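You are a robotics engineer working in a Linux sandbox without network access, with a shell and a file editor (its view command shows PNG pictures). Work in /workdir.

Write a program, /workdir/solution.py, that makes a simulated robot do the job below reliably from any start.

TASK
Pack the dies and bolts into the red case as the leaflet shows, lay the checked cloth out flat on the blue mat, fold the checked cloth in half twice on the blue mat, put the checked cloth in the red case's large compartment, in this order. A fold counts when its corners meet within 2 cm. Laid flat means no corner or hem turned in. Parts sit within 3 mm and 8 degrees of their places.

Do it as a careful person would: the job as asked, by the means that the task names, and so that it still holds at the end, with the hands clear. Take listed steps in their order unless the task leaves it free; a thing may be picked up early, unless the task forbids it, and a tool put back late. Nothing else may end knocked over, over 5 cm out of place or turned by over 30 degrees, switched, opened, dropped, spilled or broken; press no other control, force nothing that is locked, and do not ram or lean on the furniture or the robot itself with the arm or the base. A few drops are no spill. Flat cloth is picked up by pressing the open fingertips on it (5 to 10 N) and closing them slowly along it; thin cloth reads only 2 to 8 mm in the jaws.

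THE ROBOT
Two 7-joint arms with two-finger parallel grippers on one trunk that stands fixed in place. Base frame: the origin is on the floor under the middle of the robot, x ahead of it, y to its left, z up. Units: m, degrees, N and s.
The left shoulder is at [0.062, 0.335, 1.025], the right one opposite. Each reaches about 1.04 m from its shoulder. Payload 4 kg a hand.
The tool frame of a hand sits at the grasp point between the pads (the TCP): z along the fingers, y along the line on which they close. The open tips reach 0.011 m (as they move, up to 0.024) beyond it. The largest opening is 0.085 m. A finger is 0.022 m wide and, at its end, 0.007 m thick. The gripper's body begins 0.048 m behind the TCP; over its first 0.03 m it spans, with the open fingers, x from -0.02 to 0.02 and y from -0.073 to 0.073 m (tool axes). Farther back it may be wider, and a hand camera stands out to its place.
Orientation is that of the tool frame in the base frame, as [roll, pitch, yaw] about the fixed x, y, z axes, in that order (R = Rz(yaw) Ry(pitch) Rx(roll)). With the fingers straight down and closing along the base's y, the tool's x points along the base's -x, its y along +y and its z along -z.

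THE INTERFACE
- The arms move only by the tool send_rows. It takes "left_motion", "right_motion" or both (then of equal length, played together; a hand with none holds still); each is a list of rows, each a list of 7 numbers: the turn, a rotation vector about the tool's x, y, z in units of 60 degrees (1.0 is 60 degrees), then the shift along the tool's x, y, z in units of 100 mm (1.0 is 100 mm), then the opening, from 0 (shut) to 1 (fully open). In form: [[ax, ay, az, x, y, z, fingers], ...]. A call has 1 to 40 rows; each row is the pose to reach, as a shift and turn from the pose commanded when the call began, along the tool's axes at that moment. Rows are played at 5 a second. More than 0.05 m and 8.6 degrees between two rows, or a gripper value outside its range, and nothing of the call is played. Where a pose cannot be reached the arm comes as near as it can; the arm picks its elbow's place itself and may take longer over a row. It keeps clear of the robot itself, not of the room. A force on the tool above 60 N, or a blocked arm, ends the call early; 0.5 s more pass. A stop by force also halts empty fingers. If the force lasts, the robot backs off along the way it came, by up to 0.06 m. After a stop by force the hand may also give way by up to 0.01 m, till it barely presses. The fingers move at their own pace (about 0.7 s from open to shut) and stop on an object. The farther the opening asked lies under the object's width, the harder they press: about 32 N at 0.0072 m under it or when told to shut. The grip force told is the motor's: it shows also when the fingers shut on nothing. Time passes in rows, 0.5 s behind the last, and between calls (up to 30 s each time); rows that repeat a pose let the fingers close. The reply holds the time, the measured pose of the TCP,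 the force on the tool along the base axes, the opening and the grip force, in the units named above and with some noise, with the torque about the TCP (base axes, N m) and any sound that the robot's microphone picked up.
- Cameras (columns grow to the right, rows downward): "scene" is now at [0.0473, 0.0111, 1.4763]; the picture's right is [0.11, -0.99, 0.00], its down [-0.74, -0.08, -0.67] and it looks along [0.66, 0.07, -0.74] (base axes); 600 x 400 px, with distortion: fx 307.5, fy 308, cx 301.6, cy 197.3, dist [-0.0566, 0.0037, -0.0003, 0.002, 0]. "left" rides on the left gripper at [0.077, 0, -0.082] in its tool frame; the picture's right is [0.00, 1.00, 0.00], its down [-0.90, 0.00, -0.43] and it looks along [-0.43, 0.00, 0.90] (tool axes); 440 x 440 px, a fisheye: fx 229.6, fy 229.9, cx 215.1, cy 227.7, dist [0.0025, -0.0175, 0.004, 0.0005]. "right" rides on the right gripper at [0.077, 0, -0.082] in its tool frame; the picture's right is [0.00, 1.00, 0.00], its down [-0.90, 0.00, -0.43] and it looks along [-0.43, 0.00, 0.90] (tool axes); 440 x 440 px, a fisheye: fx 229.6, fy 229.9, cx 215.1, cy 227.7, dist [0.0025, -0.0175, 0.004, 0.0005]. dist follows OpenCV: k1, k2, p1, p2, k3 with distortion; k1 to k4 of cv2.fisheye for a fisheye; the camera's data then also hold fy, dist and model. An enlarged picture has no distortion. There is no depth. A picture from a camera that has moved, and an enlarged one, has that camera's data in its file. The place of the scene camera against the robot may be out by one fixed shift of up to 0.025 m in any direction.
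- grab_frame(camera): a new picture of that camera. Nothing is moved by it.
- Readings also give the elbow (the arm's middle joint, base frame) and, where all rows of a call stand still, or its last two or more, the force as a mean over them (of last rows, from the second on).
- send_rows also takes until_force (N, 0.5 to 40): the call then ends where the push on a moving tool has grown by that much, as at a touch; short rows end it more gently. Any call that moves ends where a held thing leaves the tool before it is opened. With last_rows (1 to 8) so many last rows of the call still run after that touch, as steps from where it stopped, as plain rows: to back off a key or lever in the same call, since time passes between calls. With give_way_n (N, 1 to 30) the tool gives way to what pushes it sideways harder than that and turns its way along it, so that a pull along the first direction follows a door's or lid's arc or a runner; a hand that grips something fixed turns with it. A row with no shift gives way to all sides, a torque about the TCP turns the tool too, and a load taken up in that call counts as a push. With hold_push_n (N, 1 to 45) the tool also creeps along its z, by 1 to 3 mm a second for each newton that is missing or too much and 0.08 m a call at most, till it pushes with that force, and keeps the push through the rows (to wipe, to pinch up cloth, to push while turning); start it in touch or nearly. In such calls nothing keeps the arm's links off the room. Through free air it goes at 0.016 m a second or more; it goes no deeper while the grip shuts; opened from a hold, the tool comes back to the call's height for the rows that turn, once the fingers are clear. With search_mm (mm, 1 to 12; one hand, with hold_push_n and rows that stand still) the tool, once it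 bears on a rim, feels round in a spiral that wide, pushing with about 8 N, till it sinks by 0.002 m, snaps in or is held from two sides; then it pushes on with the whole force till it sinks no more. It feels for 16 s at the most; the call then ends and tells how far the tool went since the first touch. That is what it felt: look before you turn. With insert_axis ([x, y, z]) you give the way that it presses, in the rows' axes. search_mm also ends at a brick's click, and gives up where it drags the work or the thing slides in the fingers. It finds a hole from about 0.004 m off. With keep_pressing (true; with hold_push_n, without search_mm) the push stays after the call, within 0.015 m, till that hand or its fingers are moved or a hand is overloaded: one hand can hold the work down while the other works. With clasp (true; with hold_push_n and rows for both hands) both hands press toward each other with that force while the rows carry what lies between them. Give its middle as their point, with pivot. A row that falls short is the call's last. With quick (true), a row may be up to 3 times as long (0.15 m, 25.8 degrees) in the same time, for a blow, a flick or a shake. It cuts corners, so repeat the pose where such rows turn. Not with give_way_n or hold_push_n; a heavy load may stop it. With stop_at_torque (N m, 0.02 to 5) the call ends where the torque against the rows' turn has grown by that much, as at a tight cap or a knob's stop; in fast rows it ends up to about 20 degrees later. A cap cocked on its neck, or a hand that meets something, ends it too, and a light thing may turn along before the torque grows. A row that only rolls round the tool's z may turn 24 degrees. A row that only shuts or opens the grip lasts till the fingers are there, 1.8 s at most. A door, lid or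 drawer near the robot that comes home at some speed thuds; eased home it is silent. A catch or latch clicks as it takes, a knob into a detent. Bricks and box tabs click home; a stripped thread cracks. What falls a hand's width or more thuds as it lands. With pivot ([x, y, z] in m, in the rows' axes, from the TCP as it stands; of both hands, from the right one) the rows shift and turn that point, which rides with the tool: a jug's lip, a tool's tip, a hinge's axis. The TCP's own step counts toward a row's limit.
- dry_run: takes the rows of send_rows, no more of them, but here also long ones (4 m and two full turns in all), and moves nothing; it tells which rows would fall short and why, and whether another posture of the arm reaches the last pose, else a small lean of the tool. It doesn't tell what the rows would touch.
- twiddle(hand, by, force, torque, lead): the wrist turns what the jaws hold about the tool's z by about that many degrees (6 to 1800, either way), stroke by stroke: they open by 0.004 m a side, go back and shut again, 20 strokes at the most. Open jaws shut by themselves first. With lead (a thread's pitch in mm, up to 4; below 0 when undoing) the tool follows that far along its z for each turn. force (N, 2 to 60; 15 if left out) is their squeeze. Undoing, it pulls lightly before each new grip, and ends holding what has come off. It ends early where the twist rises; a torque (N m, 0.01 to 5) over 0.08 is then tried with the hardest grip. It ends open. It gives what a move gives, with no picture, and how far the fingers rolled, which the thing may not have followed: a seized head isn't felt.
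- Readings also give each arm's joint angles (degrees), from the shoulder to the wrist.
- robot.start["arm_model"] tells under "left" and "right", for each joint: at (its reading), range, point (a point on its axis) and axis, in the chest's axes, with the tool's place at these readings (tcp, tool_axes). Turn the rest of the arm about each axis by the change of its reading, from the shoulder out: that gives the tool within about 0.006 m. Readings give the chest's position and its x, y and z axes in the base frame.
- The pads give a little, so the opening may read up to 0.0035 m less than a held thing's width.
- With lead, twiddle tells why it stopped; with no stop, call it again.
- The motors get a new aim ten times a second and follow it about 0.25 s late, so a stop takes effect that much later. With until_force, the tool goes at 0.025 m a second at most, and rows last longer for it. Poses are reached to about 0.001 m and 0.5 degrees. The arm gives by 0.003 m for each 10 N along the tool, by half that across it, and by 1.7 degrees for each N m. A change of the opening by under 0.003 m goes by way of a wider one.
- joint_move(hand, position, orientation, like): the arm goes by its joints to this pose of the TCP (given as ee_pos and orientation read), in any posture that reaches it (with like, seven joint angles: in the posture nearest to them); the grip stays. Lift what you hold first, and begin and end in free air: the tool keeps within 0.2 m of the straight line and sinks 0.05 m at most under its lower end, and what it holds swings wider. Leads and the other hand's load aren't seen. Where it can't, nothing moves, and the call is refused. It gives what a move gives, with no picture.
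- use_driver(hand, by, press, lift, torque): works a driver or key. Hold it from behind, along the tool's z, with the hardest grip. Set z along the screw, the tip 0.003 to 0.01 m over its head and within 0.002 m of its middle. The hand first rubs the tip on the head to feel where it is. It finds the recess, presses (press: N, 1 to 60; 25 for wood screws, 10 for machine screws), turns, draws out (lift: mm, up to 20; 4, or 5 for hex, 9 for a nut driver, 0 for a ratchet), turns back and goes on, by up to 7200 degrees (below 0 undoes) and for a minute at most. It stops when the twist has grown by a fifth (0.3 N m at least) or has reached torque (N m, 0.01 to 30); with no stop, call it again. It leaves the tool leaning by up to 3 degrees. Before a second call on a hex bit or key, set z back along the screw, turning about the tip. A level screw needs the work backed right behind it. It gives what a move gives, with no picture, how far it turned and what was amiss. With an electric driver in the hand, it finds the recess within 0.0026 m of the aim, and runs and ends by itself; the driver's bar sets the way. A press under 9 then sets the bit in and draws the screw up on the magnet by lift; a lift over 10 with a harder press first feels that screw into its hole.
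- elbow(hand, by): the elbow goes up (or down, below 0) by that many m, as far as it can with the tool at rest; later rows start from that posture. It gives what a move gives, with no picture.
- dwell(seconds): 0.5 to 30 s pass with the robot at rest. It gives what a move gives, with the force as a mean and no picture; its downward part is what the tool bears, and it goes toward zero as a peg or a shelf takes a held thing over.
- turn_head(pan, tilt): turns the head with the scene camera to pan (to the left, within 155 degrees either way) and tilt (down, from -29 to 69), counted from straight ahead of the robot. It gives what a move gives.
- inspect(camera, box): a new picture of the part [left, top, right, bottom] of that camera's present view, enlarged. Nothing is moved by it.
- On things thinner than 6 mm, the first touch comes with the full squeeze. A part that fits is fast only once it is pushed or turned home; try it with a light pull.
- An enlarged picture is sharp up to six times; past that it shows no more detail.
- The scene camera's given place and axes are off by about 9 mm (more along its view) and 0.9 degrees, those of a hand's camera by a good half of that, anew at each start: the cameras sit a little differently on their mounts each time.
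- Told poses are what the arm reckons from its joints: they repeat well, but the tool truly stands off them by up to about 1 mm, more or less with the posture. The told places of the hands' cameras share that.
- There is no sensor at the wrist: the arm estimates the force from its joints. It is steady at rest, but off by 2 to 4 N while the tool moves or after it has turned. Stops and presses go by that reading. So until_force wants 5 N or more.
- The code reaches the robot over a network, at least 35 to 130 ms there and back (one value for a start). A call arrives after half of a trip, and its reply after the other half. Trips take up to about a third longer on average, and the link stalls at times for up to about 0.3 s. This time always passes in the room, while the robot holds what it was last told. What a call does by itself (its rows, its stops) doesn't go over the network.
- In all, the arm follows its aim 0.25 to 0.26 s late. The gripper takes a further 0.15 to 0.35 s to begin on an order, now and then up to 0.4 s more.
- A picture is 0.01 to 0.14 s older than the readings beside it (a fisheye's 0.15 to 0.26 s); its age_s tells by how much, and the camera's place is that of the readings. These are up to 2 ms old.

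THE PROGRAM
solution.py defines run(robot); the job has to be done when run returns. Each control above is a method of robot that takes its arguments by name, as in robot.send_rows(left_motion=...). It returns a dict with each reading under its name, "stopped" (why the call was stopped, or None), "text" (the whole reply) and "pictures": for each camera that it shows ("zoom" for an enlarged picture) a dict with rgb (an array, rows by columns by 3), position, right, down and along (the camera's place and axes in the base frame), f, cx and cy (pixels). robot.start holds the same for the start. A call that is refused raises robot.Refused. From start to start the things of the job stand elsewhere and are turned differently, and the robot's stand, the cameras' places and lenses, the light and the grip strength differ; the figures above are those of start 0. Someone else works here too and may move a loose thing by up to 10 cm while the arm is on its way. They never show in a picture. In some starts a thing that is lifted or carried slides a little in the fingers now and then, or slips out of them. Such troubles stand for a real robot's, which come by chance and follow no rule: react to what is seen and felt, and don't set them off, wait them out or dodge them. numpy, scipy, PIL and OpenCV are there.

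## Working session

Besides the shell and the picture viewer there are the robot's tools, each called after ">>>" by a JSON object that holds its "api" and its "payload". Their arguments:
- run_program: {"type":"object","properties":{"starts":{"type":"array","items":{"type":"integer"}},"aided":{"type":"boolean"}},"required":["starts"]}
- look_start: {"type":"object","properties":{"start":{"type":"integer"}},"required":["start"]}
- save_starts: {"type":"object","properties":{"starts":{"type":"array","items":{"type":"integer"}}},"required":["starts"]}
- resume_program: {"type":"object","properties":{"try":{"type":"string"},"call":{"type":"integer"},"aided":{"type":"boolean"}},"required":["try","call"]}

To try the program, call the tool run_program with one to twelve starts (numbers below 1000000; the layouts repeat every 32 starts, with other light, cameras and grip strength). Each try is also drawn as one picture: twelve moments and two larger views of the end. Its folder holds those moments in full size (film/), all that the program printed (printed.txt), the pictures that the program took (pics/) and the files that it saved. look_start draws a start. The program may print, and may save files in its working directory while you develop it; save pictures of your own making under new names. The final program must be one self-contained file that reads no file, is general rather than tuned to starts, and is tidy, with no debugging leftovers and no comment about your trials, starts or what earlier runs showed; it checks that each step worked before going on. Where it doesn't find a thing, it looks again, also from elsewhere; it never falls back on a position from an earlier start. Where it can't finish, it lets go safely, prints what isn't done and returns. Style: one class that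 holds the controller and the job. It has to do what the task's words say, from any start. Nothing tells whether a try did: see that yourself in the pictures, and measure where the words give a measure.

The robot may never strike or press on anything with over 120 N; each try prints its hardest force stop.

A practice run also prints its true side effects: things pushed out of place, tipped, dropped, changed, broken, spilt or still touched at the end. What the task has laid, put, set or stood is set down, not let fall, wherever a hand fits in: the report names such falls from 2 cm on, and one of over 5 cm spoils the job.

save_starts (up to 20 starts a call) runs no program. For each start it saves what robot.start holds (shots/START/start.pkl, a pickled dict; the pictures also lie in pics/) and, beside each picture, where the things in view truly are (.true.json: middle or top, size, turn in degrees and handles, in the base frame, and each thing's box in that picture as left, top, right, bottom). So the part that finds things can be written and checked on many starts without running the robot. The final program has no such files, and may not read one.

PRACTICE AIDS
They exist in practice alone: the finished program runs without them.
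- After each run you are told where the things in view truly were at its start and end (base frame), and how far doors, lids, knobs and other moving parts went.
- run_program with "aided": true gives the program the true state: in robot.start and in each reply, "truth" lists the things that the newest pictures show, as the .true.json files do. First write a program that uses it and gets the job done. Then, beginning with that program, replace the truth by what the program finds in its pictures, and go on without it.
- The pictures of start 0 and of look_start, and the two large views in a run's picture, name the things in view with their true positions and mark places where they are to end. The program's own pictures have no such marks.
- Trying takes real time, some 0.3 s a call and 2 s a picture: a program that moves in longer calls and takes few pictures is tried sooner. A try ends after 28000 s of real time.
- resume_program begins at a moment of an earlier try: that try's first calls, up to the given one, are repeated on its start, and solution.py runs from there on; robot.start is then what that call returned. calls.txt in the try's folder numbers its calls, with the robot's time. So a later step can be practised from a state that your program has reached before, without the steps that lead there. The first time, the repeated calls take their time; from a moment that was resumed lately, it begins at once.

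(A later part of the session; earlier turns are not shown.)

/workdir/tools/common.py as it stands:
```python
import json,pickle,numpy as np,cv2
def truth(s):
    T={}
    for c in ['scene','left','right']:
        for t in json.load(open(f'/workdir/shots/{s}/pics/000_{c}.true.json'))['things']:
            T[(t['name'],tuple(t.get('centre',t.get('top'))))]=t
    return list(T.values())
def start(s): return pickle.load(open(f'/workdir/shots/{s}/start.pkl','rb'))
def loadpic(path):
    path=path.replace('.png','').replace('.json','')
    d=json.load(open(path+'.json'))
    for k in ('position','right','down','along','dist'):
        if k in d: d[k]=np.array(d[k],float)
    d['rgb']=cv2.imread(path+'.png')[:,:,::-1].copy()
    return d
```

```bash
cd /workdir && sed -n 341,630p src/40_cloth.py
```

```text
        """How to lift the cloth by two points, the left hand's first, and which way to lay it.

        It is laid toward the side that the held hem faces, or that hem would end turned over."""
        chord = bearing(points[0] - points[1])
        facing = np.sign((points.mean(0) - cloth.outline.mean(0)) @ direction(chord + 90))
        options = []
        for across in (0, 90, 180):
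            heading = across + 90 * facing
            place = CLOTH_PLACE - (0.015 * (across != 90), 0)
            end = place + 0.125 * direction(heading)
            middles = (self.trailing(end, heading, 0.24, 0.035) if heading
                       else self.over_edge(at_height(end, 0.007), 0.24))
            cost = self.strain(self.abreast(middles, across, 0.22)) + 0.3 * abs(wrap(across - chord))
            backhand = (heading != 0) * (150 if cloth.area > 0.6 * CLOTH_SIDE ** 2 else 50)
            options.append((cost + backhand + self.strain([points]), across, middles))
        cost, across, middles = min(options, key=lambda option: option[0])
        if np.isinf(cost):
            return cost, None, across, middles
        poses, awkward = self.pair_up({
            hand: self.tip_choices(hand, cloth, point, chord + 90, gap)
            for hand, point in zip(HANDS, points)}, gap + 0.005)
        if poses and length(fingertips(poses["left"]) - fingertips(poses["right"])) < 0.09:
            cost = np.inf
        return cost + awkward, poses, across, middles

    def span(self):
        return length(fingertips(self.pose("left")) - fingertips(self.pose("right")))

    def draw_taut(self, across):
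        """Moves the hands apart till the cloth pulls, or as far as one hem could reach."""
        outward = at_height(direction(across), 0) * max(CLOTH_SIDE - self.span(), 0.002) / 2
        self.move({hand: [changed(self.pose(hand), sign * outward)]
                   for hand, sign in zip(HANDS, (1, -1))}, 0.004, until_force=5)

    def spread_once(self, cloth, gap):
        """Lifts the cloth in both hands and lays it down again; False if a pinch missed."""
        plans = [(odds, *self.plan_spread(cloth, points, gap))
                 for odds, pair in self.pairs_to_lift(cloth)[:5] for points in (pair, pair[::-1])]
        plans = [plan for plan in plans if np.isfinite(plan[1])]
        if not plans:
            self.trail_out(self.spot_by_edge(cloth))
            return True
        odds, cost, poses, across, middles = max(plans, key=lambda plan: plan[0] - plan[1] / 600)
        self.note("PAIR", odds, cost, across, [fingertips(p)[:2] for p in poses.values()], [p[3:5] for p in poses.values()])
        caught = self.pinch(poses, np.mean([fingertips(pose)[:2] for pose in poses.values()], axis=0))
        if caught:
            left, right = (fingertips(self.pose(hand)) for hand in HANDS)
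            turn = wrap(across - bearing(left - right))
            lean = 30 * unit(middles[-1, :2] - middles[0, :2])
            over = at_height(middles[[0, -1]].mean(0), 0.28)
            if self.hoist(poses, over, (over + middles[0]) / 2, turn, min(self.span() - 0.005, 0.22), lean):
                self.draw_taut(across)
            self.note("SPAN", self.span(), [self.width(h) for h in HANDS])
            stations = self.abreast(middles, across, self.span() - 0.008)
            self.carry(poses, stations, turn, np.outer((1, 1, 1, 0.55, 0.45), lean))
            self.lifted_by.append(stations[-1, :, :2])
        self.let_go(HANDS)
        return caught

    def spot_by_edge(self, cloth):
        """Some spot of the cloth, near its outline, that has room for both fingertips."""
        ground = level_grid((0, 0), MAP_HALF, MAP_STEP)
        spots = ground[np.abs(cloth.depth - min(0.026, cloth.depth.max())) < 0.002]
        return spots[self.chance.integers(len(spots))]

    def smooth(self, cloth, axis):
        """Draws the cloth across the mat by two corners: wrinkles sink, and what is tucked under
        rolls out behind.  It goes along the given axis, to the side that has more room."""
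        corners = self.four_corners(cloth)
        middle = corners.mean(0)
        wish = np.eye(2)[axis] * np.sign(CLOTH_PLACE[axis] - middle[axis])
        hems = np.stack([corners, np.roll(corners, -1, axis=0)], axis=1)
        hem = hems[np.argmax(hems.mean(1) @ wish)]
        ahead = turned(unit(hem[0] - hem[1]), 90)
        way = ahead * np.clip(CLOTH_PLACE @ wish + CLOTH_ROOM[axis] - (hem @ wish).max(), 0.015, 0.08)
        way[1 - axis] = np.clip((CLOTH_PLACE - middle)[1 - axis], *way[1 - axis] + length(way) * np.array([-0.3, 0.3]))
        plans = []
        for ends in (hem, hem[::-1]):
            spots = ends + 0.018 * unit(middle - ends)
            poses, cost = self.pair_up({hand: self.spot_choices(hand, spot + way * (wish[X] > 0), 0.002)
                                        for hand, spot in zip(HANDS, spots)}, 0.045)
            plans.append((cost, poses, spots))
        cost, poses, spots = min(plans, key=lambda plan: plan[0])
        self.note("SMOOTH", cost, way)
        if poses:
            poses = {hand: changed(pose, at_height(-way * (wish[X] > 0), 0)) for hand, pose in poses.items()}
            self.stroke(poses, way + 0.007 * unit(spots - spots.mean(0)), 0.03 * unit(spots - middle))
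        return poses is not None

    def iron(self, corner, outward, layers):
        """Glides the fingers out over a corner that stands up, and presses it down."""
        spot, headings = corner - 0.012 * direction(outward), outward + np.arange(0, 360, 45)
        poses = self.handiest({hand: self.touch_choices(hand, spot, headings, 0, 0.006, range(-12, 55, 6))
                               for hand in HANDS})
        self.stroke({hand: changed(pose, UP * LAYER * (layers - 1)) for hand, pose in poses.items()},
                    [0.001 * direction(outward)], [0.045 * direction(outward)])

    def spread_cloth(self):
        """Lays the cloth out flat on the mat and returns it as seen.

        A curl at a corner's very tip is put up with once it has outlasted several smoothings."""
        gap, areas, smoothed, nearly = PINCH_GAP, [], np.zeros(2), 0
        for _ in range(50):
            cloth = self.look_at_cloth()
            if cloth is None or cloth.area < 0.014:
                self.trail_out(self.find_heap())
                continue
            areas.append(cloth.area / CLOTH_SIDE ** 2)
            nearly += areas[-1] > 0.93
            blunt = [corner for corner in self.four_corners(cloth)
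                     if not any(tip.corner and length(tip.point - corner) < 0.015 for tip in cloth.tips)]
            if (areas[-1] > 0.945 and (not blunt or nearly > 6)
                    and self.has_shape(cloth, (1, 1), min(0.0115 + 0.0004 * nearly, 0.02))):
                return cloth
            stalled = len(areas) > 2 and areas[-1] - areas[-3] < 0.3 * (0.94 - areas[-3])
            if areas[-1] < 0.8 or stalled or len(areas) > 6:
                gap = PINCH_GAP if self.spread_once(cloth, gap) else min(gap + 0.005, 0.045)
                areas, smoothed = [], np.zeros(2)
            elif blunt and areas[-1] > 0.93 and len(areas) % 3 == 0:
                for corner in blunt:
                    outward = bearing(corner - cloth.outline.mean(0))
                    self.iron(corner + 0.01 * direction(outward), outward, 1)
            else:
                axis = np.argmax(length(self.flaws(cloth, (1, 1)).T) * 0.6 ** (smoothed // 2) * (0.7, 1))
                if not self.smooth(cloth, axis):
                    self.smooth(cloth, 1 - axis)
                smoothed[axis] += 1
        raise RuntimeError("the cloth does not come to lie flat")

    # ------------------------------------------------------------------ folding and stowing

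    def plan_fold(self, ends):
        """How the left and the right hand take the ends of a crease and lay it down."""
        chord = bearing(ends[0] - ends[1])
        turn = wrap(90 - chord)
        middles = self.over_edge(at_height(CREASE_PLACE, 0.007), CLOTH_SIDE / 2 - 0.013)
        stations = self.abreast(middles, 90, length(ends[0] - ends[1]) - 0.03)
        if abs(turn) > 120 or np.isinf(self.strain([at_height(ends, 0), *stations])):
            return np.inf, None, stations, turn
        poses, cost = self.pair_up({
            hand: self.touch_choices(hand, end + 0.014 * direction(inward), (inward, inward + 180),
                                     (0, 10), PINCH_GAP)
            for hand, end, inward in zip(HANDS, ends, (chord + 180, chord))})
        if poses:
            cost += 0.3 * abs(turn) + self.plan_carry(poses, stations, turn)[1]
        return cost, poses, stations, turn

    def fold_by_crease(self, cloth):
        """Lifts the cloth at both ends of a middle line, so that its halves hang side by side,
        and lays it down with that crease on the far side."""
        plans = [self.plan_fold(ends) for line in self.middle_lines(cloth) for ends in (line, line[::-1])]
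        cost, poses, stations, turn = min(plans, key=lambda plan: plan[0])
        if np.isinf(cost):
            raise RuntimeError("the arms cannot reach the crease")
        self.note("FOLD", cost, turn, [fingertips(p)[:2] for p in poses.values()], [p[3:5] for p in poses.values()])
        if caught := self.pinch(poses):
            left, right = (fingertips(pose) for pose in poses.values())
            self.hoist(poses, (left + right) / 2, stations[0].mean(0), turn, length(left - right) - 0.002)
            self.carry(poses, stations, turn, step=0.025)
        self.let_go(HANDS, 0.013, (0.022 * caught, 0))

    def plan_scoop(self, edge, inward, points, leans):
        """A hand and its poses to scoop up all layers at an edge and take them through points.

        One fingertip stands flat on the cloth, the other on the mat beside it.  The leans tilt
        the hand about the edge, its wrist toward the cloth's side."""
        spot = at_height(edge + (SCOOP_GAP / 2 - 0.004) * direction(inward), MAT_TOP)
        options = itertools.product((0, -6, 6, 12), range(-18, 37, 6), (1, 0.7, 0.4), (1, -1), HANDS)
        for first, last, ease, side, hand in sorted(options, key=lambda o: 6 * abs(o[0]) + abs(o[1]) - 40 * o[2]):
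            heading = [inward - 90 * side]
            way = np.vstack([touching(spot, heading, first, SCOOP_TILT * side, SCOOP_GAP),
                             touching(points, heading, np.linspace(first, last, len(points)), side * ease * leans, 0)])
            if self.usable(hand, way).all():
                self.note("SCOOP", hand, first, last, ease, side)
                return hand, way
        raise RuntimeError("the cloth's edge is out of reach")

    def turn_over(self, cloth):
        """Lays the left end of the once folded cloth on its right end."""
        corners = self.four_corners(cloth)
        edge, goal = 0.42 * corners[[0, 3]] + 0.58 * corners[[1, 2]]
        ahead = unit(goal - edge)
        shares, heights, leans = np.transpose([(0.22, 0.055, 0), (0.5, 0.08, -12), (0.8, 0.055, -30),
                                               (1, 0.012, -36), (1.17, 0.03, -36)])
        points = edge + HEM * ahead + np.outer(shares, goal - edge - 2 * HEM * ahead - (0.002, 0))
        hand, way = self.plan_scoop(edge, bearing(ahead), at_height(points, heights), leans)
        if caught := self.pinch({hand: way[0]}, goal, SCOOP_PUSH):
            self.go({hand: way[1:-1]}, step=0.025)
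        self.let_go([hand], 0.014, (points[-1] - points[-2]) * caught)
        if caught:
            self.iron(corners[2], bearing(ahead) - 35, 4)

    def top_corner(self, lines, near):
        """Where a map of the red lines puts the folded cloth's uppermost corner, near right;
        None if their pattern is broken."""
        lines = np.minimum(lines, np.percentile(lines[lines > 0.3 * lines.max()], 30))
        lines = cv2.GaussianBlur(lines, (0, 0), 1.5)
        model = combinations(LINES, np.linspace(0.014, 0.104, 30))
        model = np.vstack([model, model[:, ::-1]])
        places = level_grid(near, 0.022, 0.001).reshape(-1, 1, 2)
        models = np.array([turned(model, angle) for angle in range(-16, 17, 2)])[:, None] + places
        scores = on_map(lines, models).mean(-1)
        best = np.unravel_index(np.argmax(scores), scores.shape)
        shown = on_map(lines, models[best] + level_grid((0, 0), 0.003, 0.0015).reshape(-1, 1, 2)).max(0)
        stretches = shown.reshape(-1, 10).mean(1) / np.median(shown)
        self.note("TOP", ((places[best[1], 0] - near) * 1000).round(), np.sort(stretches)[:4].round(2))
        return places[best[1], 0] if (stretches < 0.5).sum() < 2 else None

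    def square_up(self, cloth, corner):
        """Slides the upper half until its corners lie on the lower half's; returns the cloth as
        seen, or None where they do not come to meet."""
        for tries_left in (2, 1, 0):
            top = self.top_corner(cloth.lines, corner) if self.has_shape(cloth, (0.5, 0.5), 0.025) else None
            if top is None:
                break
            off = corner[Y] + 0.003 - top[Y]
            if abs(off) < 0.006 or not tries_left:
                meet = max(length(top - corner), length(self.four_corners(cloth)[2] - corner)) < 0.014
                return cloth if meet and self.has_shape(cloth, (0.5, 0.5), 0.018) else None
            spot = corner + (0.06, 0.066 + 0.025 * np.sign(off))
            poses = self.handiest({hand: self.spot_choices(hand, spot, 0.002) for hand in HANDS})
            self.stroke({hand: changed(pose, UP * 3 * LAYER) for hand, pose in poses.items()}, [(0, off)])
            cloth = self.look_at_cloth(4)
        return None

    def fold_once(self, cloth, fold, layers):
        """Makes a fold, again while the fingers miss the cloth, and returns the cloth as seen."""
        for _ in range(3):
            fold(cloth)
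            before, cloth = cloth, self.look_at_cloth(layers)
            if cloth is None or cloth.area < 0.94 * before.area:
                break
        return cloth

    def fold_twice(self, cloth):
        """Folds the flat cloth in half twice; returns it as seen, or None where a fold went wrong."""
        cloth = self.fold_once(cloth, self.fold_by_crease, 2)
        if not self.has_shape(cloth, (0.5, 1), 0.016):
            return None
        return self.square_up(self.fold_once(cloth, self.turn_over, 4), self.four_corners(cloth)[2])

    def is_stowed(self):
        """Whether the cloth lies folded in the compartment, with the walls bare all round."""
        middle, hand = self.in_case(COMPARTMENT)[:2], self.packer
        self.take_turn(hand, self.viewpoint(hand, middle, 0.13, 0.3, -self.outward(hand, middle)))
        picture = self.enlarge(hand, at_height(level_grid(middle, 0.13, 0.01), 0.01))
        ground = level_grid((0, 0), MAP_HALF, MAP_STEP)
        rgb = self.colours(picture, self.in_case(COMPARTMENT + ground, CASE_FLOOR + 3 * LAYER))
        covered = largest_patch((redness(rgb) < 0.15) & (np.abs(ground) < 0.087).all(-1))
        covered = ndimage.binary_fill_holes(covered)
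        walls = self.case_walls()[0][:, None] + at_height(level_grid((0, 0), 0.003, 0.001).reshape(-1, 2), 0)
        hidden = (redness(self.colours(picture, walls)) < 0.15).all(1).sum() * 0.002
        self.note("STOWED", covered.sum() * MAP_STEP ** 2 / CLOTH_SIDE ** 2, hidden)
        if hidden > 0.01 or not 0.2 < covered.sum() * (MAP_STEP / CLOTH_SIDE) ** 2 < 0.29:
            return False
        corner = ground[covered][np.argmax(ground[covered] @ CORNERS[2])]
        top = self.top_corner(self.red_lines(rgb) * ndimage.binary_erosion(covered, disc(3)), corner)
        return top is not None and length(top - corner) < 0.02

    def stow_cloth(self, cloth):
        """Takes the folded cloth by its open end and draws it over the case's wall into the
        compartment; True if it then lies there as it should."""
        asides, heights = (0.15, 0.11, 0.025, -0.015, -0.034), (0.035, 0.05, 0.05, 0.03, 0.009)
        points = self.in_case(COMPARTMENT + np.outer(asides, (0, 1)), heights)
        for _ in range(4):
            crease, edge = self.middle_lines(cloth)[0]
            hand, way = self.plan_scoop(edge, bearing(crease - edge), points, np.zeros(5))
            if self.pinch({hand: way[0]}, crease, SCOOP_PUSH):
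                way[:, HEADING] += wrap(self.case[3] - way[0, HEADING], 90)
                self.lost_at = points[2, :2]
                self.go({hand: way[1:]}, step=0.025)
                self.let_go([hand], 0.03)
                return self.is_stowed()
            self.let_go([hand])
            cloth = self.look_at_cloth(4)
            if not self.has_shape(cloth, (0.5, 0.5), 0.018):
                break
        return False

    def put_cloth_away(self):
        """Spreads, folds and stows the cloth; where a step goes wrong, it is spread out again."""
        for _ in range(8):
            cloth = self.fold_twice(self.spread_cloth())
            if cloth:
                self.check_case()
                if self.stow_cloth(cloth):
                    return
        raise RuntimeError("the cloth does not stay folded")
```

```bash
cd /workdir && cat exp/dev.py exp/w1.py exp/g0.py; cat tools/build.py; ls exp tools | tr '\n' ' '
```

```text
import os, time, json, pickle, traceback
np.set_printoptions(precision=4, suppress=True, linewidth=200)
class Dev(DieSetJob):
    CAP=1000; REAL=3000
    def __init__(self, robot):
        self.n=0; self.t0=time.time(); self.log=open('log.txt','w'); self.pics=0
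        super().__init__(robot); pickle.dump(dict(robot.start),open('start.pkl','wb'))
    def note(self,*a):
        print(f"[{self.n} {self.readings['clock']:.0f}s {time.time()-self.t0:.0f}r]",*a,file=self.log,flush=True)
    def state(self):
        return {k:v for k,v in self.__dict__.items() if k not in('robot','log','readings','first_pictures','t0','pics','loose','packed')}|dict(mirages=[],loose_=[(x.shape.name,*x[1:]) for x in self.loose],packed_=[SEATS.index(x) for x in self.packed])
    def call(self,control,**kw):
        self.n+=1
        if self.readings['clock']>self.CAP or time.time()-self.t0>self.REAL or os.path.exists('/workdir/STOP'): raise TimeoutError('cap')
        r=super().call(control,**kw)
        if control in('grab_frame','inspect'):
            p=dict(next(iter(r['pictures'].values())),camera=kw['camera'])
            pickle.dump(dict(pic=p,state=self.state(),readings={k:v for k,v in self.readings.items() if k!='pictures'}),open(f'p{self.n:03d}.pkl','wb'))
            self.note(' ',control,kw)
        else:
            hs=[h for h in HANDS if h+'_motion' in kw or kw.get('hand')==h]
            self.note(' ',control,{k:(len(v) if 'motion' in k else v) for k,v in kw.items() if k not in('position','orientation','like','hand')},*[f"{h[0]}{self.pose(h).round(4)} F{r[h+'_ft_force']} w{r[h+'_gripper_width']} g{r[h+'_grasp_force']} e{self.to_table(h,r[h+'_elbow'],np.eye(3))[0].round(2)} j{self.joints(h).round().astype(int).tolist()}" for h in hs],(r['stopped'] or '')[:150],{k:v for k,v in r.items() if not k.startswith(('left_','right_','chest','head')) and 'joints allow' not in k and k not in('stopped','text','clock','truth','pictures')} or '')
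        return r
    def true(self,name):
        return [t for t in self.readings.get('truth',[]) if name in t['name']]
    def tt(self,p): return self.to_table(self.near_hand,p,np.eye(3))[0]
    def own(self):
        c=self.true('checked cloth')
        return np.array([self.tt(p) for p in c[0]['own_corners']]) if c else np.full((4,3),9.)
    def peek(self,box=None):
        p=self.first_pictures['scene']
        px=self.project(p,np.array([[-.2,.25,0],[-.2,-.25,0],[.2,.25,.36],[.2,-.25,.36]]) if box is None else np.array(box))
        self.call('inspect',camera='scene',box=[int(v) for v in (*np.maximum(px.min(0),0),*np.minimum(px.max(0),(600,400)))])
    def look_at_cloth(self,*a,**k):
        c=super().look_at_cloth(*a,**k); t=self.true('checked cloth')
        self.note('CLOTH',c and round(c.area,4),self.own().round(3).tolist(),t and (t[0]['lies_open'],t[0]['top_z']))
        return c
    @classmethod
    def resume(cls,robot,run,upto=9999):
        import glob,re
        if '_' not in run:
            key=lambda d:abs(np.array(pickle.load(open(sorted(glob.glob(d+'/p*.pkl'))[-1],'rb'))['readings']['head pan, tilt'])-robot.start['head pan, tilt']).sum()
            run=min(glob.glob(f'/workdir/runs/{run}_*'),key=key).split('/')[-1]; print(run)
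        s=cls.__new__(cls); d=pickle.load(open([f for f in sorted(glob.glob(f'/workdir/runs/{run}/p*.pkl')) if int(f[-7:-4])<=upto][-1],'rb'))
        s.__dict__.update(d['state']); s.loose=[Sighting({q.shape.name:q.shape for q in SEATS}[x[0]],*x[1:]) for x in d['state'].get('loose_',[])]; s.packed=[SEATS[i] for i in d['state'].get('packed_',[])]; s.robot=robot; s.n=0; s.t0=time.time(); s.log=open('log.txt','w')
        s.readings={**d['readings'],**robot.start}
        st=pickle.load(open(glob.glob(f"/workdir/runs/*_start{run.split('start')[1]}/start.pkl")[0],'rb'))
        now=s.readings; s.readings=st; s.first_pictures={n:s.prepare(st['pictures'][n],n) for n in s.frame}; s.readings=now
        s.gap={h:(s.width(h) if s.readings[h+'_grasp_force']<3 else 0) for h in HANDS}
        return s
class E(Dev):
    REAL=3900; CAP=2500
    def move_on(self,seen,seat):
        super().move_on(seen,seat)
        self.note('TRUE',[(self.tt(t['centre']).round(3).tolist(),t['tilt']) for t in self.true(seat.shape.name) if 'centre' in t])
    def has_shape(self,c,size,limit):
        if c is not None: self.note('SHAPE',size,round(1000*length(self.flaws(c,size)).max(),1),round(1000*limit,1))
        return super().has_shape(c,size,limit)
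    def iron(self,*a): self.note('IRON',a[2]); return super().iron(*a)
    def trail_out(self,*a): self.note('TRAIL',*a); return super().trail_out(*a)
    def turn_over(self,*a): self.note('TURN'); return super().turn_over(*a)
    def stow_cloth(self,*a): self.note('STOW'); return super().stow_cloth(*a)
    def pinch(self,*a):
        r=super().pinch(*a); self.note('PINCH',r,[self.width(h) for h in a[0]]); return r
    def is_stowed(self):
        r=super().is_stowed(); self.note('CLOTH',0,self.own().round(3).tolist(),(0,)); self.note('RESULT',r); return r
def run(robot):
    s=E(robot)
    try: s.work()
    except Exception: s.note(traceback.format_exc()); print('EXC')
class C(Dev):
    """cloth-only practice: the mat is cleared by the truth"""
    def hang(self,tag):
        t=self.true('checked cloth'); self.note('HANG',tag,(self.own()*1000).round().astype(int).tolist(),t and round(t[0]['top_z']-.74,3),[self.width(h) for h in HANDS])
    def flaws(self,c,size):
        f=super().flaws(c,size); self.note('flaw',f.round(4),sum(t.corner for t in c.tips),round(f.max(),4)); return f
    def pinch(self,*a):
        r=super().pinch(*a); self.hang('pinch'); return r
    def carry(self,*a,**k):
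        r=super().carry(*a,**k); self.hang('carry'); return r
    def stroke(self,*a):
        super().stroke(*a); self.hang('stroke')
    def is_stowed(self):
        r=super().is_stowed(); self.note('CLOTH',0,self.own().round(3).tolist(),(0,)); return r
    def clear_mat(self,T):
        P=[self.tt(t['centre']) for t in T if ('die' in t['name'] or 'bolt' in t['name']) and 'case' not in t['name'] and 'centre' in t]
        N=[t['name'] for t in T if ('die' in t['name'] or 'bolt' in t['name']) and 'case' not in t['name'] and 'centre' in t]
        for i,c in enumerate(P):
            if c[1]<.205 and 'die' in N[i]:
                h='left'; G=level_grid((-.125,.31),(.055,.05),.01).reshape(-1,2)
                d=G[np.argmax(length(G[:,None]-np.array(P)[:,:2]).min(1))]; P[i]=np.array([*d,c[2]])
                for pt in range(0,70,5):
                    g=np.array([*c+UP*.015,0,pt,0,.06]); g[0]-=.012*np.sin(np.radians(pt)); g[2]-=.012*(1-np.cos(np.radians(pt))); e=changed(g,P[i]-c)
                    if self.usable(h,np.array([g,e])).all(): break
                self.take_turn(h,g); self.move({h:[changed(g,gap=0)]*2+[changed(g,UP*.06,gap=0),changed(e,UP*.06,gap=0),changed(e,gap=0),changed(e,gap=0),e,e]})
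    def begin(self):
        T=self.robot.start['truth']; self.find_workplace(); self.clear_mat(T); self.readings['truth']=T
        self.find_case(); self.readings['truth']=T
        self.trail_out(self.tt(self.true('checked cloth')[0]['centre'])[:2])
    def unfold(self,c,way):
        o=self.own(); p=o[np.argmax(o[:,2]),:2]; K=self.four_corners(c); p=K[np.argmin(length(K-p))]
        poses=self.handiest({h:self.tip_choices(h,c,p,bearing(K.mean(0)-p),PINCH_GAP) for h in HANDS}); h,=poses
        if self.pinch(poses):
            q=fingertips(poses[h])[:2]; d=way*np.sign((K.mean(0)-q)@way)
            self.carry(poses,[[at_height(q+d*k,z)] for k,z in((.06,.08),(.15,.08),(.21,.008))])
        self.let_go([h])
import sys,glob
src=''.join(open(f).read() for f in sorted(glob.glob('/workdir/src/*.py')))
open('/workdir/tools/core.py','w').write(src)
for f in sys.argv[1:]: src+='\n'+open(f).read()
open('/workdir/solution.py','w').write(src)
exp: 40_cloth_031.py.txt 40_cloth_032.py.txt base.py dev.py e1.py e10.py e11.py e12.py e13.py e2.py e3.py e4.py e5.py e6.py e7.py e8.py e9.py eb.py f1.py f2.py fingers.txt g0.py g1.py g2.py p1.py src_050 w1.py x.py  tools: build.py case_ba.py cf.py cl.py cl.sh cl2.py cl3.py cm.py common.py core.py cs.py cv.py ed.py elb.py f1.py fake.py fs.py hs.py jl.py last.sh ld.py lg.sh log.txt mont.py ov.py pl.sh ps.py sp.py sq.py start.pkl t1.py t10.py t11.py t12.py t13.py t14.py t15.py t16.py t17.py t18.py t19.py t2.py t20.py t21.py t22.py t23.py t24.py t25.py t26.py t27.py t28.py t29.py t3.py t30.py t31.py t32.py t33.py t34.py t4.py t5.py t6.py t7.py t8.py t9.py tab.py tab2.py tab3.py tc.py tv.py v.py ws.py 
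```

```bash
cd /workdir/tools && cat jl.py && python3 jl.py 051_129 52 72 150 | cut -c1-170
```

```text
# jl.py RUN from to : compact joint log
import sys,re
d=sys.argv[1].replace('_','_start'); a,b=map(int,sys.argv[2:4])
for l in open(f'/workdir/runs/{d}/log.txt'):
    m=re.match(r'\[(\d+) (\d+)s \d+r\] +(\S+)(.*)',l)
    if not m or not a<=int(m[1])<=b: continue
    if m[3] in('send_rows','joint_move'):
        H=re.findall(r' ([lr])\[([^]]*)\] F\[[^]]*\] w(\S+) g\S+ e\[([^]]*)\] j\[([^]]*)\]',l)
        tail=l[l.rindex(' j[')+3:]; tail=tail[tail.index(']')+1:].strip(); tail=re.sub(r"'hardest.*|; the commanded pose is now the measured one",'',tail)
        print(m[1],m[2]+'s',m[3][0],*[h+' %d %d %d|%d %d %d'%tuple([round(float(x)*k) for x,k in zip(p.split(),(1e3,1e3,1e3,1,1,1))])+' w%.1f'%(float(w)*1e3)+' ey'+e.split()[1]+' j'+j.replace(', ',',') for h,p,w,e,j in H],tail[:110] if len(tail)>3 else '')
    elif m[3] not in('inspect','grab_frame','SURVEY','SEATED'): print(m[1],m[3],m[4][:int(sys.argv[4]) if len(sys.argv)>4 else 60])
52 118s s l 115 -239 40|-99 30 0 w30.0 ey0.05 j-23,61,-7,65,150,-49,-87 stopped in row 16 (left hand): the force on the tool changed by as much as was asked; the commande
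52 LOWER  [-0.0001  0.0003  0.001 ]
54 121s s l 114 -238 85|-99 30 0 w35.9 ey0.05 j-22,57,-5,64,149,-54,-89 
54 TRUE  [([0.115, -0.242, 0.015], 0)]
54 MOVE  medium socket die 14.0 left [-0.135   0.0441  0.0347 33.4433 18.      0.      0.051 ] [  0.1139  -0.297    0.0367 -27.1149  18.       0.       0.04  
54 TIGHT  -0.092 0.243
55 127s s l -134 44 84|33 18 0 w59.9 ey-0.2 j51,64,96,137,110,-58,-173 r -559 -414 200|0 0 0 w85.3 ey-0.33 j18,14,-6,112,1,54,20 
56 CLOSE  medium socket die [-0.1361  0.044   0.002 ] [0. 0. 1.] [0.63, 0.63]
57 129s s l -137 45 56|34 18 0 w50.8 ey-0.21 j49,67,92,138,104,-56,-170 
58 130s s l -135 44 35|34 18 0 w50.8 ey-0.22 j48,70,88,139,98,-56,-168 
59 132s s l -136 44 35|33 18 0 w33.5 ey-0.22 j48,70,88,139,98,-56,-168 
60 133s s l -136 44 66|33 18 0 w33.5 ey-0.2 j50,66,94,138,106,-57,-171 
60 TIGHT  -0.092 0.114
61 136s s l -11 -304 67|-28 18 0 w33.5 ey-0.21 j43,70,77,85,105,-63,-158 
62 HOLD  [-0.001   0.0001  0.0018] [-0.  -0.1 -0. ] 0.63
63 138s s l -11 -304 69|-27 18 0 w33.5 ey-0.21 j43,70,77,85,105,-63,-158 
64 139s s l 68 -272 69|-27 18 0 w33.5 ey-0.21 j33,71,76,78,104,-64,-154 
65 SEAT  [-0.004  -0.3075  0.      0.0139] 0.54
66 141s s l 116 -297 53|-27 18 0 w33.5 ey-0.2 j25,75,75,64,104,-66,-161 
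67 145s s l 116 -297 39|-27 18 0 w33.5 ey-0.2 j26,76,75,65,102,-66,-160 stopped in row 16 (left hand): the force on the tool changed by as much as was asked; the commande
67 LOWER  [-0.0001 -0.0004  0.0003]
69 148s s l 115 -297 85|-27 18 0 w40.0 ey-0.2 j26,73,77,64,106,-69,-161 
69 TRUE  [([0.114, -0.296, 0.016], 0)]
69 MOVE  large socket die 19.0 left [  0.0556   0.3729   0.0316 126.5408  30.       0.       0.058 ] [  0.1129  -0.3576   0.0356 -30.4768  30.       0.       
69 TIGHT  -0.092 0.178
70 153s s l 102 -150 100|6 21 0 w59.9 ey-0.22 j31,85,104,86,93,-84,-175 r -559 -414 200|0 0 0 w85.3 ey-0.33 j18,14,-6,112,1,54,20 {'left hand out of reach, approached as 
70 TROUBLE  an arm is held up (row 6: joint 7 at its end (1 is at the shoulder); short by 0.021 m)
70 TIGHT  -0.092 0.171
71 154s s r -559 -413 200|0 0 0 w85.3 ey-0.33 j19,13,-6,113,2,54,19 
71 TIGHT  -0.092 0.17
72 158s s l -96 274 199|0 0 0 w84.8 ey-0.04 j-5,56,109,116,128,-90,-98 
```

```bash
cd /workdir/tools && cat fake.py t1.py t2.py ld.py | head -150
```

```text
"""kinematics-only stand-in for the robot, to check plans offline"""
from common import *
from core import *
import time
np.set_printoptions(precision=4,suppress=True,linewidth=200)
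class Fake:
    class Refused(Exception): pass
    def __init__(s,n):
        s.start=start(n); s.k=DieSetJob(s); s.r=dict(s.start); s.n=n
        m=[t for t in truth(n) if t['name']=='blue mat'][0]
        s.true=np.array([*m['top'][:2],.74,m['yaw']+90])
        for f in s.k.frame.values(): f[:]=s.true
        s.k.table_ends=[-9,.443]; s.k.readings=s.r; s.worst=1;s.worst2=1; s.t=0; s.swings=0; s.short=0; s.bad=[]
    def setq(s,h,q,gap=None):
        k=s.k;_,_,p,A=k.chain(h,q[None]);T=Rotation.from_euler('z',s.true[3],degrees=True).as_matrix()
        s.r[h+'_joint angles']=q.tolist();s.r[h+'_ee_pos']=(T@p[0]+s.true[:3]).tolist();s.r[h+'_orientation']=Rotation.from_matrix(T@A[0]).as_euler('xyz',degrees=True).tolist()
        if gap is not None:k.gap[h]=gap;s.r[h+'_gripper_width']=max(gap,.002)
        b=k.arm_balls(h,q[None],k.pose(h)[None]);o=k.other(h)
        s.worst=min(s.worst,k.room_clearance(b)[0],.443-.075-b[0,-6,1]);s.flip=getattr(s,'flip',0)+int(min(q[1],q[5])<0);s.worst2=min(s.worst2,k.arms_clearance(b,k.arm_balls(o,k.joints(o)[None],k.pose(o)[None]))[0])
    def joint_move(s,hand,position,orientation,like):
        s.t+=np.abs(s.k.joints(hand)-like).max()/20+.8;s.swings+=1
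        for q in np.linspace(s.k.joints(hand),like,20): s.setq(hand,q)
        return dict(s.r,stopped=None,text="")
    def send_rows(s,left_motion=None,right_motion=None,**kw):
        M={h:np.array(m) for h,m in(('left',left_motion),('right',right_motion)) if m}
        P={h:s.k.pose(h) for h in M};s.t+=.6
        for h,m in M.items():
            mm=np.vstack([np.zeros(7),m]);R=Rotation.from_rotvec(mm[:,:3]*60,degrees=True)
            lim=3 if kw.get('quick') else 1
            assert length(np.diff(mm[:,3:6],axis=0)).max()<=.5*lim and np.degrees((R[:-1].inv()*R[1:]).magnitude()).max()<=8.6*lim
        for i in range(len(next(iter(M.values())))):
            dt=.2
            for h,m in M.items():
                A=tool_axes(P[h]);e=Rotation.from_matrix(A@Rotation.from_rotvec(m[i,:3]*60,degrees=True).as_matrix()).as_euler('xyz',degrees=True)
                q,ok=s.k.follow(h,s.k.joints(h)[None],np.array([[*(P[h][:3]+A@m[i,3:6]*.1),e[2],-e[1],e[0]-180,0]]),5)
                s.short+=not ok[0]
                if not ok[0]: s.bad.append((h,i,q[0].round(),s.k.pose(h).round(2)))
                dt=max(dt,np.abs(q[0]-s.k.joints(h)).max()/35);s.setq(h,q[0],m[i,6]*OPEN)
            s.t+=dt
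        return dict(s.r,stopped=None,text="")
    def grab_frame(s,camera): return dict(pictures=s.start['pictures'])
if __name__=='__main__':
  for n in range(32):
    f=Fake(n);j=DieSetJob(f);t=time.time()
    P=list(j.first_pictures.values());ok=j.find_mat(P);j.find_table_ends(P);e=j.frame['left']-f.true;ends=np.array(j.table_ends)
    def cal(h,v): j.frame[h]=f.true.copy()
    j.calibrate=cal;ft=j.find_table_ends;j.find_table_ends=lambda p:ft(p) if len(p)==3 else 0
    vp=j.viewpoint
    def vv(*a):
        p=vp(*a)
        if n in(0,1,3):print('   ',a[0],p)
        return p
    j.viewpoint=vv
    j.find_workplace()
    print(n,ok,e,ends,'room %.3f arms %.3f t %.0f swings %d short %d cpu %.1f'%(f.worst,f.worst2,f.t,f.swings,f.short,time.time()-t),[j.rest[h][[0,1,3]] for h in HANDS] if n in(0,1,3,5,24) else '')
from fake import *
def ready(n,cls=DieSetJob):
    f=Fake(n);j=cls(f);j.find_front_edge=lambda p:0;j.front_edge=-.205
    def cal(h,v): j.frame[h]=f.true.copy()
    j.calibrate=cal;j.find_table_ends=lambda p:0;j.table_ends=[-np.inf,.435];j.note=print;j.peek=lambda:0
    j.find_workplace();return f,j
if __name__=='__main__':
    f,j=ready(0);t=time.time()
    def rep(): print('room %.3f arms %.3f t %.0f swings %d short %d cpu %.1f'%(f.worst,f.worst2,f.t,f.swings,f.short,time.time()-t))
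    h='left'
    for c,turn,sl in(((-.05,.31),0,10),((-.05,.1),0,10),((-.05,.31),45,35),((.14,.28),0,10)):
        c=np.array(c);j.take_turn(h,j.viewpoint(h,c,.15,.3,turn,sl));print(j.pose(h));rep()
    j.pinch({h:j.pinch_choices(h,np.array([.06,.3,0]),0)[0][0]});j.trail(h,-135);rep()
    j.travel({h: j.viewpoint(h, np.zeros(2), 0.17, 0.36), 'right': j.rest['right']});print(j.pose(h));rep()
    cost,poses,pair=j.plan_pair([Tip(np.array([.13,.13]),-135,90,1),Tip(np.array([-.13,-.13]),45,90,1)],90);print(cost,poses)
    j.pinch(poses);rep();j.lay_out(pair,90);rep()
from t1 import *
import sys
def synth(j,c,size,ang=0):
    g=level_grid((0,0),MAP_HALF,MAP_STEP); m=(np.abs(turned(g-c,-ang))<np.divide(size,2)).all(-1)
    rgb=np.where(m[...,None],np.float32([180,175,155]),np.float32(MAT_COLOUR)); col=j.colours; j.colours=lambda *a:rgb
    r=j.cloth_in(None); j.colours=col; return r
def bench(n):
    f,j=ready(n); j.case=np.array([-.005,-.305,0,0]); j.packer=j.nearest_hand(j.in_case((.09,0))); j.is_stowed=lambda:True; notes=[]
    j.note=lambda *a:notes.append('%s%s'%(a[0],[float(x) for x in a[1:]])) if a[0]=='TIGHT' else 0
    def do(w,fn,*a,look=True):
        f.worst=f.worst2=1; f.flip=0; t,sw,sh,c=f.t,f.swings,f.short,time.time(); notes.clear()
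        try:
            h=j.near_hand; look and j.take_turn(h,j.viewpoint(h,np.zeros(2),.17,.36,-j.outward(h,np.zeros(2)))); r=fn(*a)
            if r is False: notes.append('False')
        except RuntimeError as e: notes.append('<<%s>>'%e); j.retreat()
        print(w,'%ds'%(f.t-t),*['room%d'%(1e3*f.worst)]*int(f.worst<.003),*['arms%d'%(1e3*f.worst2)]*int(f.worst2<.003),*['sw%d'%(f.swings-sw)]*(f.swings>sw),*['short']*(f.short>sh),*['flip']*(f.flip>0),*notes,end='; ',flush=True)
    return f,j,do
for n in map(int,sys.argv[1:] if __name__=='__main__' else []):
    f,j,do=bench(n); S=CLOTH_SIDE; print('\n',n,end=': ')
    do('aside',j.trail_out,np.array([.14,.28]),np.array([.11,-.1]),-90); do('trail',j.trail_out,np.array([.14,.28]))
    do('spread',j.spread_once,synth(j,(0,0),(.2,.2),30),.03)
    for c,ax in(((0,.02),1),((0,-.02),1),((-.03,0),0),((0,0),0)): do('sm',j.smooth,synth(j,c,(S,S),5),ax)
    do('fold1',j.fold_by_crease,synth(j,(-.01,.02),(S,S),5)); do('fold2',j.turn_over,synth(j,(-.068,0),(S/2,S),1)); do('stow',j.stow_cloth,synth(j,(-.068,-.066),(S/2,S/2),1))
    do('out',j.trail_out,np.array([-.068,-.305])); do('end',j.retreat,look=False)
import sys,pickle,glob,re; sys.path.insert(0,'/workdir/tools')
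from core import *
import core
from mont import mont
np.set_printoptions(precision=4,suppress=True,linewidth=200)
class U(pickle.Unpickler):
    def find_class(s,m,n):
        try: return super().find_class(m,n)
        except Exception: return getattr(core,n)
def load(f):
    d=U(open(f,'rb')).load(); s=DieSetJob.__new__(DieSetJob); s.white_balance=dict.fromkeys(('left','right','scene'),1.); s.__dict__.update(d['state']); s.readings=d['readings']; s.note=print
    s.loose=[Sighting({q.shape.name:q.shape for q in SEATS}[x[0]],*x[1:]) for x in d['state'].get('loose_',[])]; s.packed=[SEATS[i] for i in d['state'].get('packed_',[])]
    p=s.prepare(d['pic'],d['pic']['camera']); s.cam=p['camera']
    s.tt=lambda q:s.to_table(s.cam,q,np.eye(3))[0]
    s.true=lambda n:[t for t in s.readings.get('truth',[]) if n in t['name']]
    return s,p
def top(s,p,c=(0,0),half=.18,step=.001,z=.003):
    return np.nan_to_num(s.colours(p,at_height(level_grid(c,half,step),z)))[::-1,::-1,::-1].clip(0,255).astype(np.uint8).copy()
def bgr(p): return p['rgb'][...,::-1].astype(np.uint8).copy()
def recal(d):
    """calibration of an old run, redone with the present code"""
    fs=sorted(glob.glob(d+'/p*.pkl')); s,_=load(fs[7]); st=pickle.load(open(f"/workdir/shots/{d.split('start')[1]}/start.pkl",'rb'))
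    for k in (0,3):
        V=[load(f)[1] for f in fs[k:k+3]]; h=V[0]['camera']; s.readings=st; V=[s.prepare(st['pictures'][h],h)]+V; s.readings=load(fs[k+2])[0].readings; s.chance=np.random.default_rng(0); s.e=s.calibrate(h,V)
    return s
def upd(f,s0):
    s,p=load(f); s.frame=s0.frame; s.mount=s0.mount; s.white_balance=s0.white_balance; s.chance=np.random.default_rng(0); return s,p
```

```bash
cd /workdir/tools && python3 jl.py 051_129 34 52 130 | cut -c1-150; echo; python3 jl.py 051_131 30 49 130 | cut -c1-150; echo;  python3 jl.py 051_144 228 241 130 | cut -c1-150
```

```text
34 MOVE  small socket die 20.0 left [ -0.0714   0.3746   0.0335 103.6579  30.       0.       0.046 ] [  0.1149  -0.2397   0.0375 -98.8144 
35 84s s l -71 374 83|104 30 0 w60.5 ey0.1 j-26,39,37,118,14,31,-104 r -559 -414 200|0 0 0 w85.3 ey-0.33 j18,14,-6,112,1,54,21 
36 CLOSE  small socket die [-0.0717  0.3795  0.    ] [0. 0. 1.] [0.67, 0.67]
37 86s s l -71 376 56|104 30 0 w46.4 ey0.09 j-26,44,37,118,13,27,-105 
38 88s s l -71 376 33|104 30 0 w46.4 ey0.09 j-27,46,36,119,12,23,-106 
39 90s s l -71 375 34|104 30 0 w30.0 ey0.09 j-27,46,35,119,14,24,-108 
40 92s s l -70 375 68|104 30 0 w30.0 ey0.1 j-26,42,36,118,14,29,-106 
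41 94s j l -70 374 68|104 30 0 w30.0 ey0.15 j-36,38,21,118,32,33,-123 
42 95s j l -70 375 68|104 30 0 w30.0 ey0.2 j-47,37,7,117,44,38,-134 
43 97s j l -70 375 68|104 30 0 w30.0 ey0.24 j-58,38,-9,117,54,45,-144 
44 98s j l -71 375 67|104 30 0 w30.0 ey0.3 j-69,41,-25,116,62,54,-151 
45 107s s l -15 -187 68|-73 30 0 w30.0 ey0.1 j-26,41,-18,111,129,-10,-89 
46 109s s l -9 -270 67|-98 30 0 w30.0 ey0.04 j-17,49,-10,88,145,-35,-89 
47 HOLD  [0.0001 0.     0.0014] [-0.  -0.4 -0. ] 0.65
48 110s s l -9 -270 69|-98 30 0 w30.0 ey0.04 j-17,49,-10,88,145,-35,-89 
49 112s s l 123 -192 69|-99 31 0 w30.0 ey0.08 j-28,57,-8,68,150,-52,-84 
50 SEAT  [-0.0057 -0.3077  0.      0.0139] 0.6
51 114s s l 115 -240 52|-99 31 0 w30.0 ey0.05 j-23,60,-6,65,148,-50,-87 
52 118s s l 115 -239 40|-99 30 0 w30.0 ey0.05 j-23,61,-7,65,150,-49,-87 stopped in row 16 (left hand): the force on the tool changed by as much as was
52 LOWER  [-0.0001  0.0003  0.001 ]

30 66s s l -569 278 201|0 0 0 w85.2 ey0.24 j31,10,-4,117,1,53,10 r 15 209 221|47 14 0 w85.2 ey-0.13 j-20,46,-46,68,38,66,-23 
32 69s s l -569 278 199|0 0 0 w85.2 ey0.24 j31,10,-3,117,1,53,10 r -23 170 193|47 28 0 w85.2 ey-0.2 j-32,37,-52,101,57,36,-46 
33 MOVE  small socket die 12.0 right [-0.1569  0.2382  0.0336 17.1411 24.      0.      0.046 ] [ 0.1148 -0.2451  0.0376 76.3943 24.      0
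34 84s s l -569 278 200|0 0 0 w85.2 ey0.24 j31,10,-3,117,1,53,10 r -157 238 83|17 24 0 w60.4 ey-0. j22,41,-8,100,47,35,-94 
35 CLOSE  small socket die [-0.1556  0.2383  0.    ] [0. 0. 1.] [0.66, 0.66]
36 86s s r -158 237 55|17 24 0 w46.4 ey0.02 j24,44,-6,100,49,31,-96 
37 87s s r -157 239 34|17 24 0 w46.0 ey0.03 j26,46,-3,101,51,28,-99 
38 89s s r -158 237 34|17 24 0 w29.2 ey0.03 j25,46,-3,101,50,29,-99 
39 91s s r -158 236 68|17 24 0 w29.2 ey0.01 j23,42,-6,100,47,33,-94 
40 95s s r -10 -277 68|76 24 0 w29.2 ey-0.21 j-35,44,46,115,116,-63,-28 
41 HOLD  [-0.0019  0.0002  0.0028] [0.  0.1 0. ] 0.6
42 96s s r -9 -276 72|76 24 0 w29.2 ey-0.21 j-35,43,47,114,116,-63,-28 
43 98s s r 104 -290 91|77 24 0 w29.2 ey-0.21 j-37,51,46,90,119,-73,-44 
44 SEAT  [-0.0029 -0.307   0.      0.0223] 0.5
45 100s s r 116 -246 55|76 24 0 w29.2 ey-0.19 j-33,54,43,92,115,-68,-46 
46 104s s r 116 -246 41|76 23 0 w29.2 ey-0.19 j-33,55,42,92,114,-67,-45 stopped in row 15 (right hand): the force on the tool changed by as much as wa
46 LOWER  [ 0.0004 -0.0002 -0.0004]
48 106s s r 116 -246 86|76 23 0 w35.2 ey-0.19 j-32,50,45,91,118,-70,-49 
48 TRUE  [([0.117, -0.244, 0.015], 0)]
48 MOVE  medium socket die 44.0 right [ -0.1363   0.3856   0.0315 -68.6068  -6.       0.       0.051 ] [ 0.1165 -0.2962  0.0355 -4.2901 -6
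48 TIGHT  -0.092 0.102
49 112s s l -569 278 200|0 0 0 w85.2 ey0.24 j31,10,-3,117,1,53,10 r -26 109 101|-5 7 0 w60.0 ey0.16 j39,83,106,92,97,-98,-175 {'right hand out of reac

228 514s s l -127 -67 29|-150 18 0 w13.2 ey0.16 j17,67,-24,52,7,73,118 
228 LOWER  [-0.0003  0.0002 -0.0033]
229 517s s l -126 -67 71|-150 18 0 w19.6 ey0.17 j17,64,-25,50,7,77,118 
229 TRUE  [([0.087, -0.326, 0.025], 0), ([-0.113, -0.06, 0.007], 84)]
229 MOVE  bolt 119.0 left [  -0.1273   -0.0678    0.0283 -150.      -18.        0.        0.029 ] [-0.1092 -0.057   0.0436 29.0341 66.355  
230 524s s l -128 -67 58|-150 -18 0 w59.5 ey0.07 j39,52,-6,77,30,50,88 r -314 -517 200|0 0 0 w85.2 ey-0.49 j-52,17,-38,112,13,55,8 
231 CLOSE  bolt [-0.0951 -0.0496  0.0058] [-0.8718 -0.4787  0.1041] [0.59, 0.61]
232 528s s l -129 -69 51|-150 -18 0 w28.3 ey0.07 j39,52,-6,78,30,49,88 
233 530s s l -130 -69 28|-150 -18 0 w28.8 ey0.06 j39,54,-6,78,31,46,86 
234 531s s l -130 -69 29|-150 -18 0 w12.7 ey0.06 j39,54,-6,78,31,47,86 
235 532s s l -130 -69 56|-150 -18 0 w12.7 ey0.07 j39,52,-7,77,30,50,88 
236 538s s l -110 -57 76|29 67 0 w12.7 ey-0.05 j60,64,1,85,-102,-68,34 
237 539s s l -109 -57 56|30 66 -1 w12.7 ey-0.06 j60,66,1,84,-102,-68,32 
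238 542s s l -110 -57 44|29 67 0 w13.2 ey-0.06 j60,68,1,83,-101,-68,31 stopped in row 14 (left hand): the force on the tool changed by as much as was 
238 LOWER  [-0.      0.0002  0.0003]
239 544s s l -110 -57 89|29 66 0 w19.6 ey-0.05 j60,63,1,85,-102,-69,35 
239 TRUE  [([0.087, -0.326, 0.025], 0), ([-0.093, -0.047, 0.023], 0)]
239 MOVE  bolt 8.0 right [ -0.0958  -0.0475   0.0584 -12.349   24.       0.       0.029 ] [ 0.0847 -0.2683  0.0604 -5.0881 24.      0.     
239 TIGHT  -0.092 0.188
240 550s s l -289 242 188|4 10 1 w85.2 ey0.38 j-47,20,-67,122,-148,-45,137 r -125 -108 114|-11 20 0 w60.4 ey-0.27 j26,41,-17,91,41,42,-77 stopped in r
240 TROUBLE  an arm is held up (stopped in row 13 (left hand): the arm was blocked (upper arm on something outside); the commanded pose is now
240 TIGHT  -0.041 0.223
241 554s s r -316 -519 200|0 0 0 w85.2 ey-0.49 j-53,17,-38,112,12,55,9 {'the left upper arm leant on something, up to 19 N': '', 'stops so far': 1}
```

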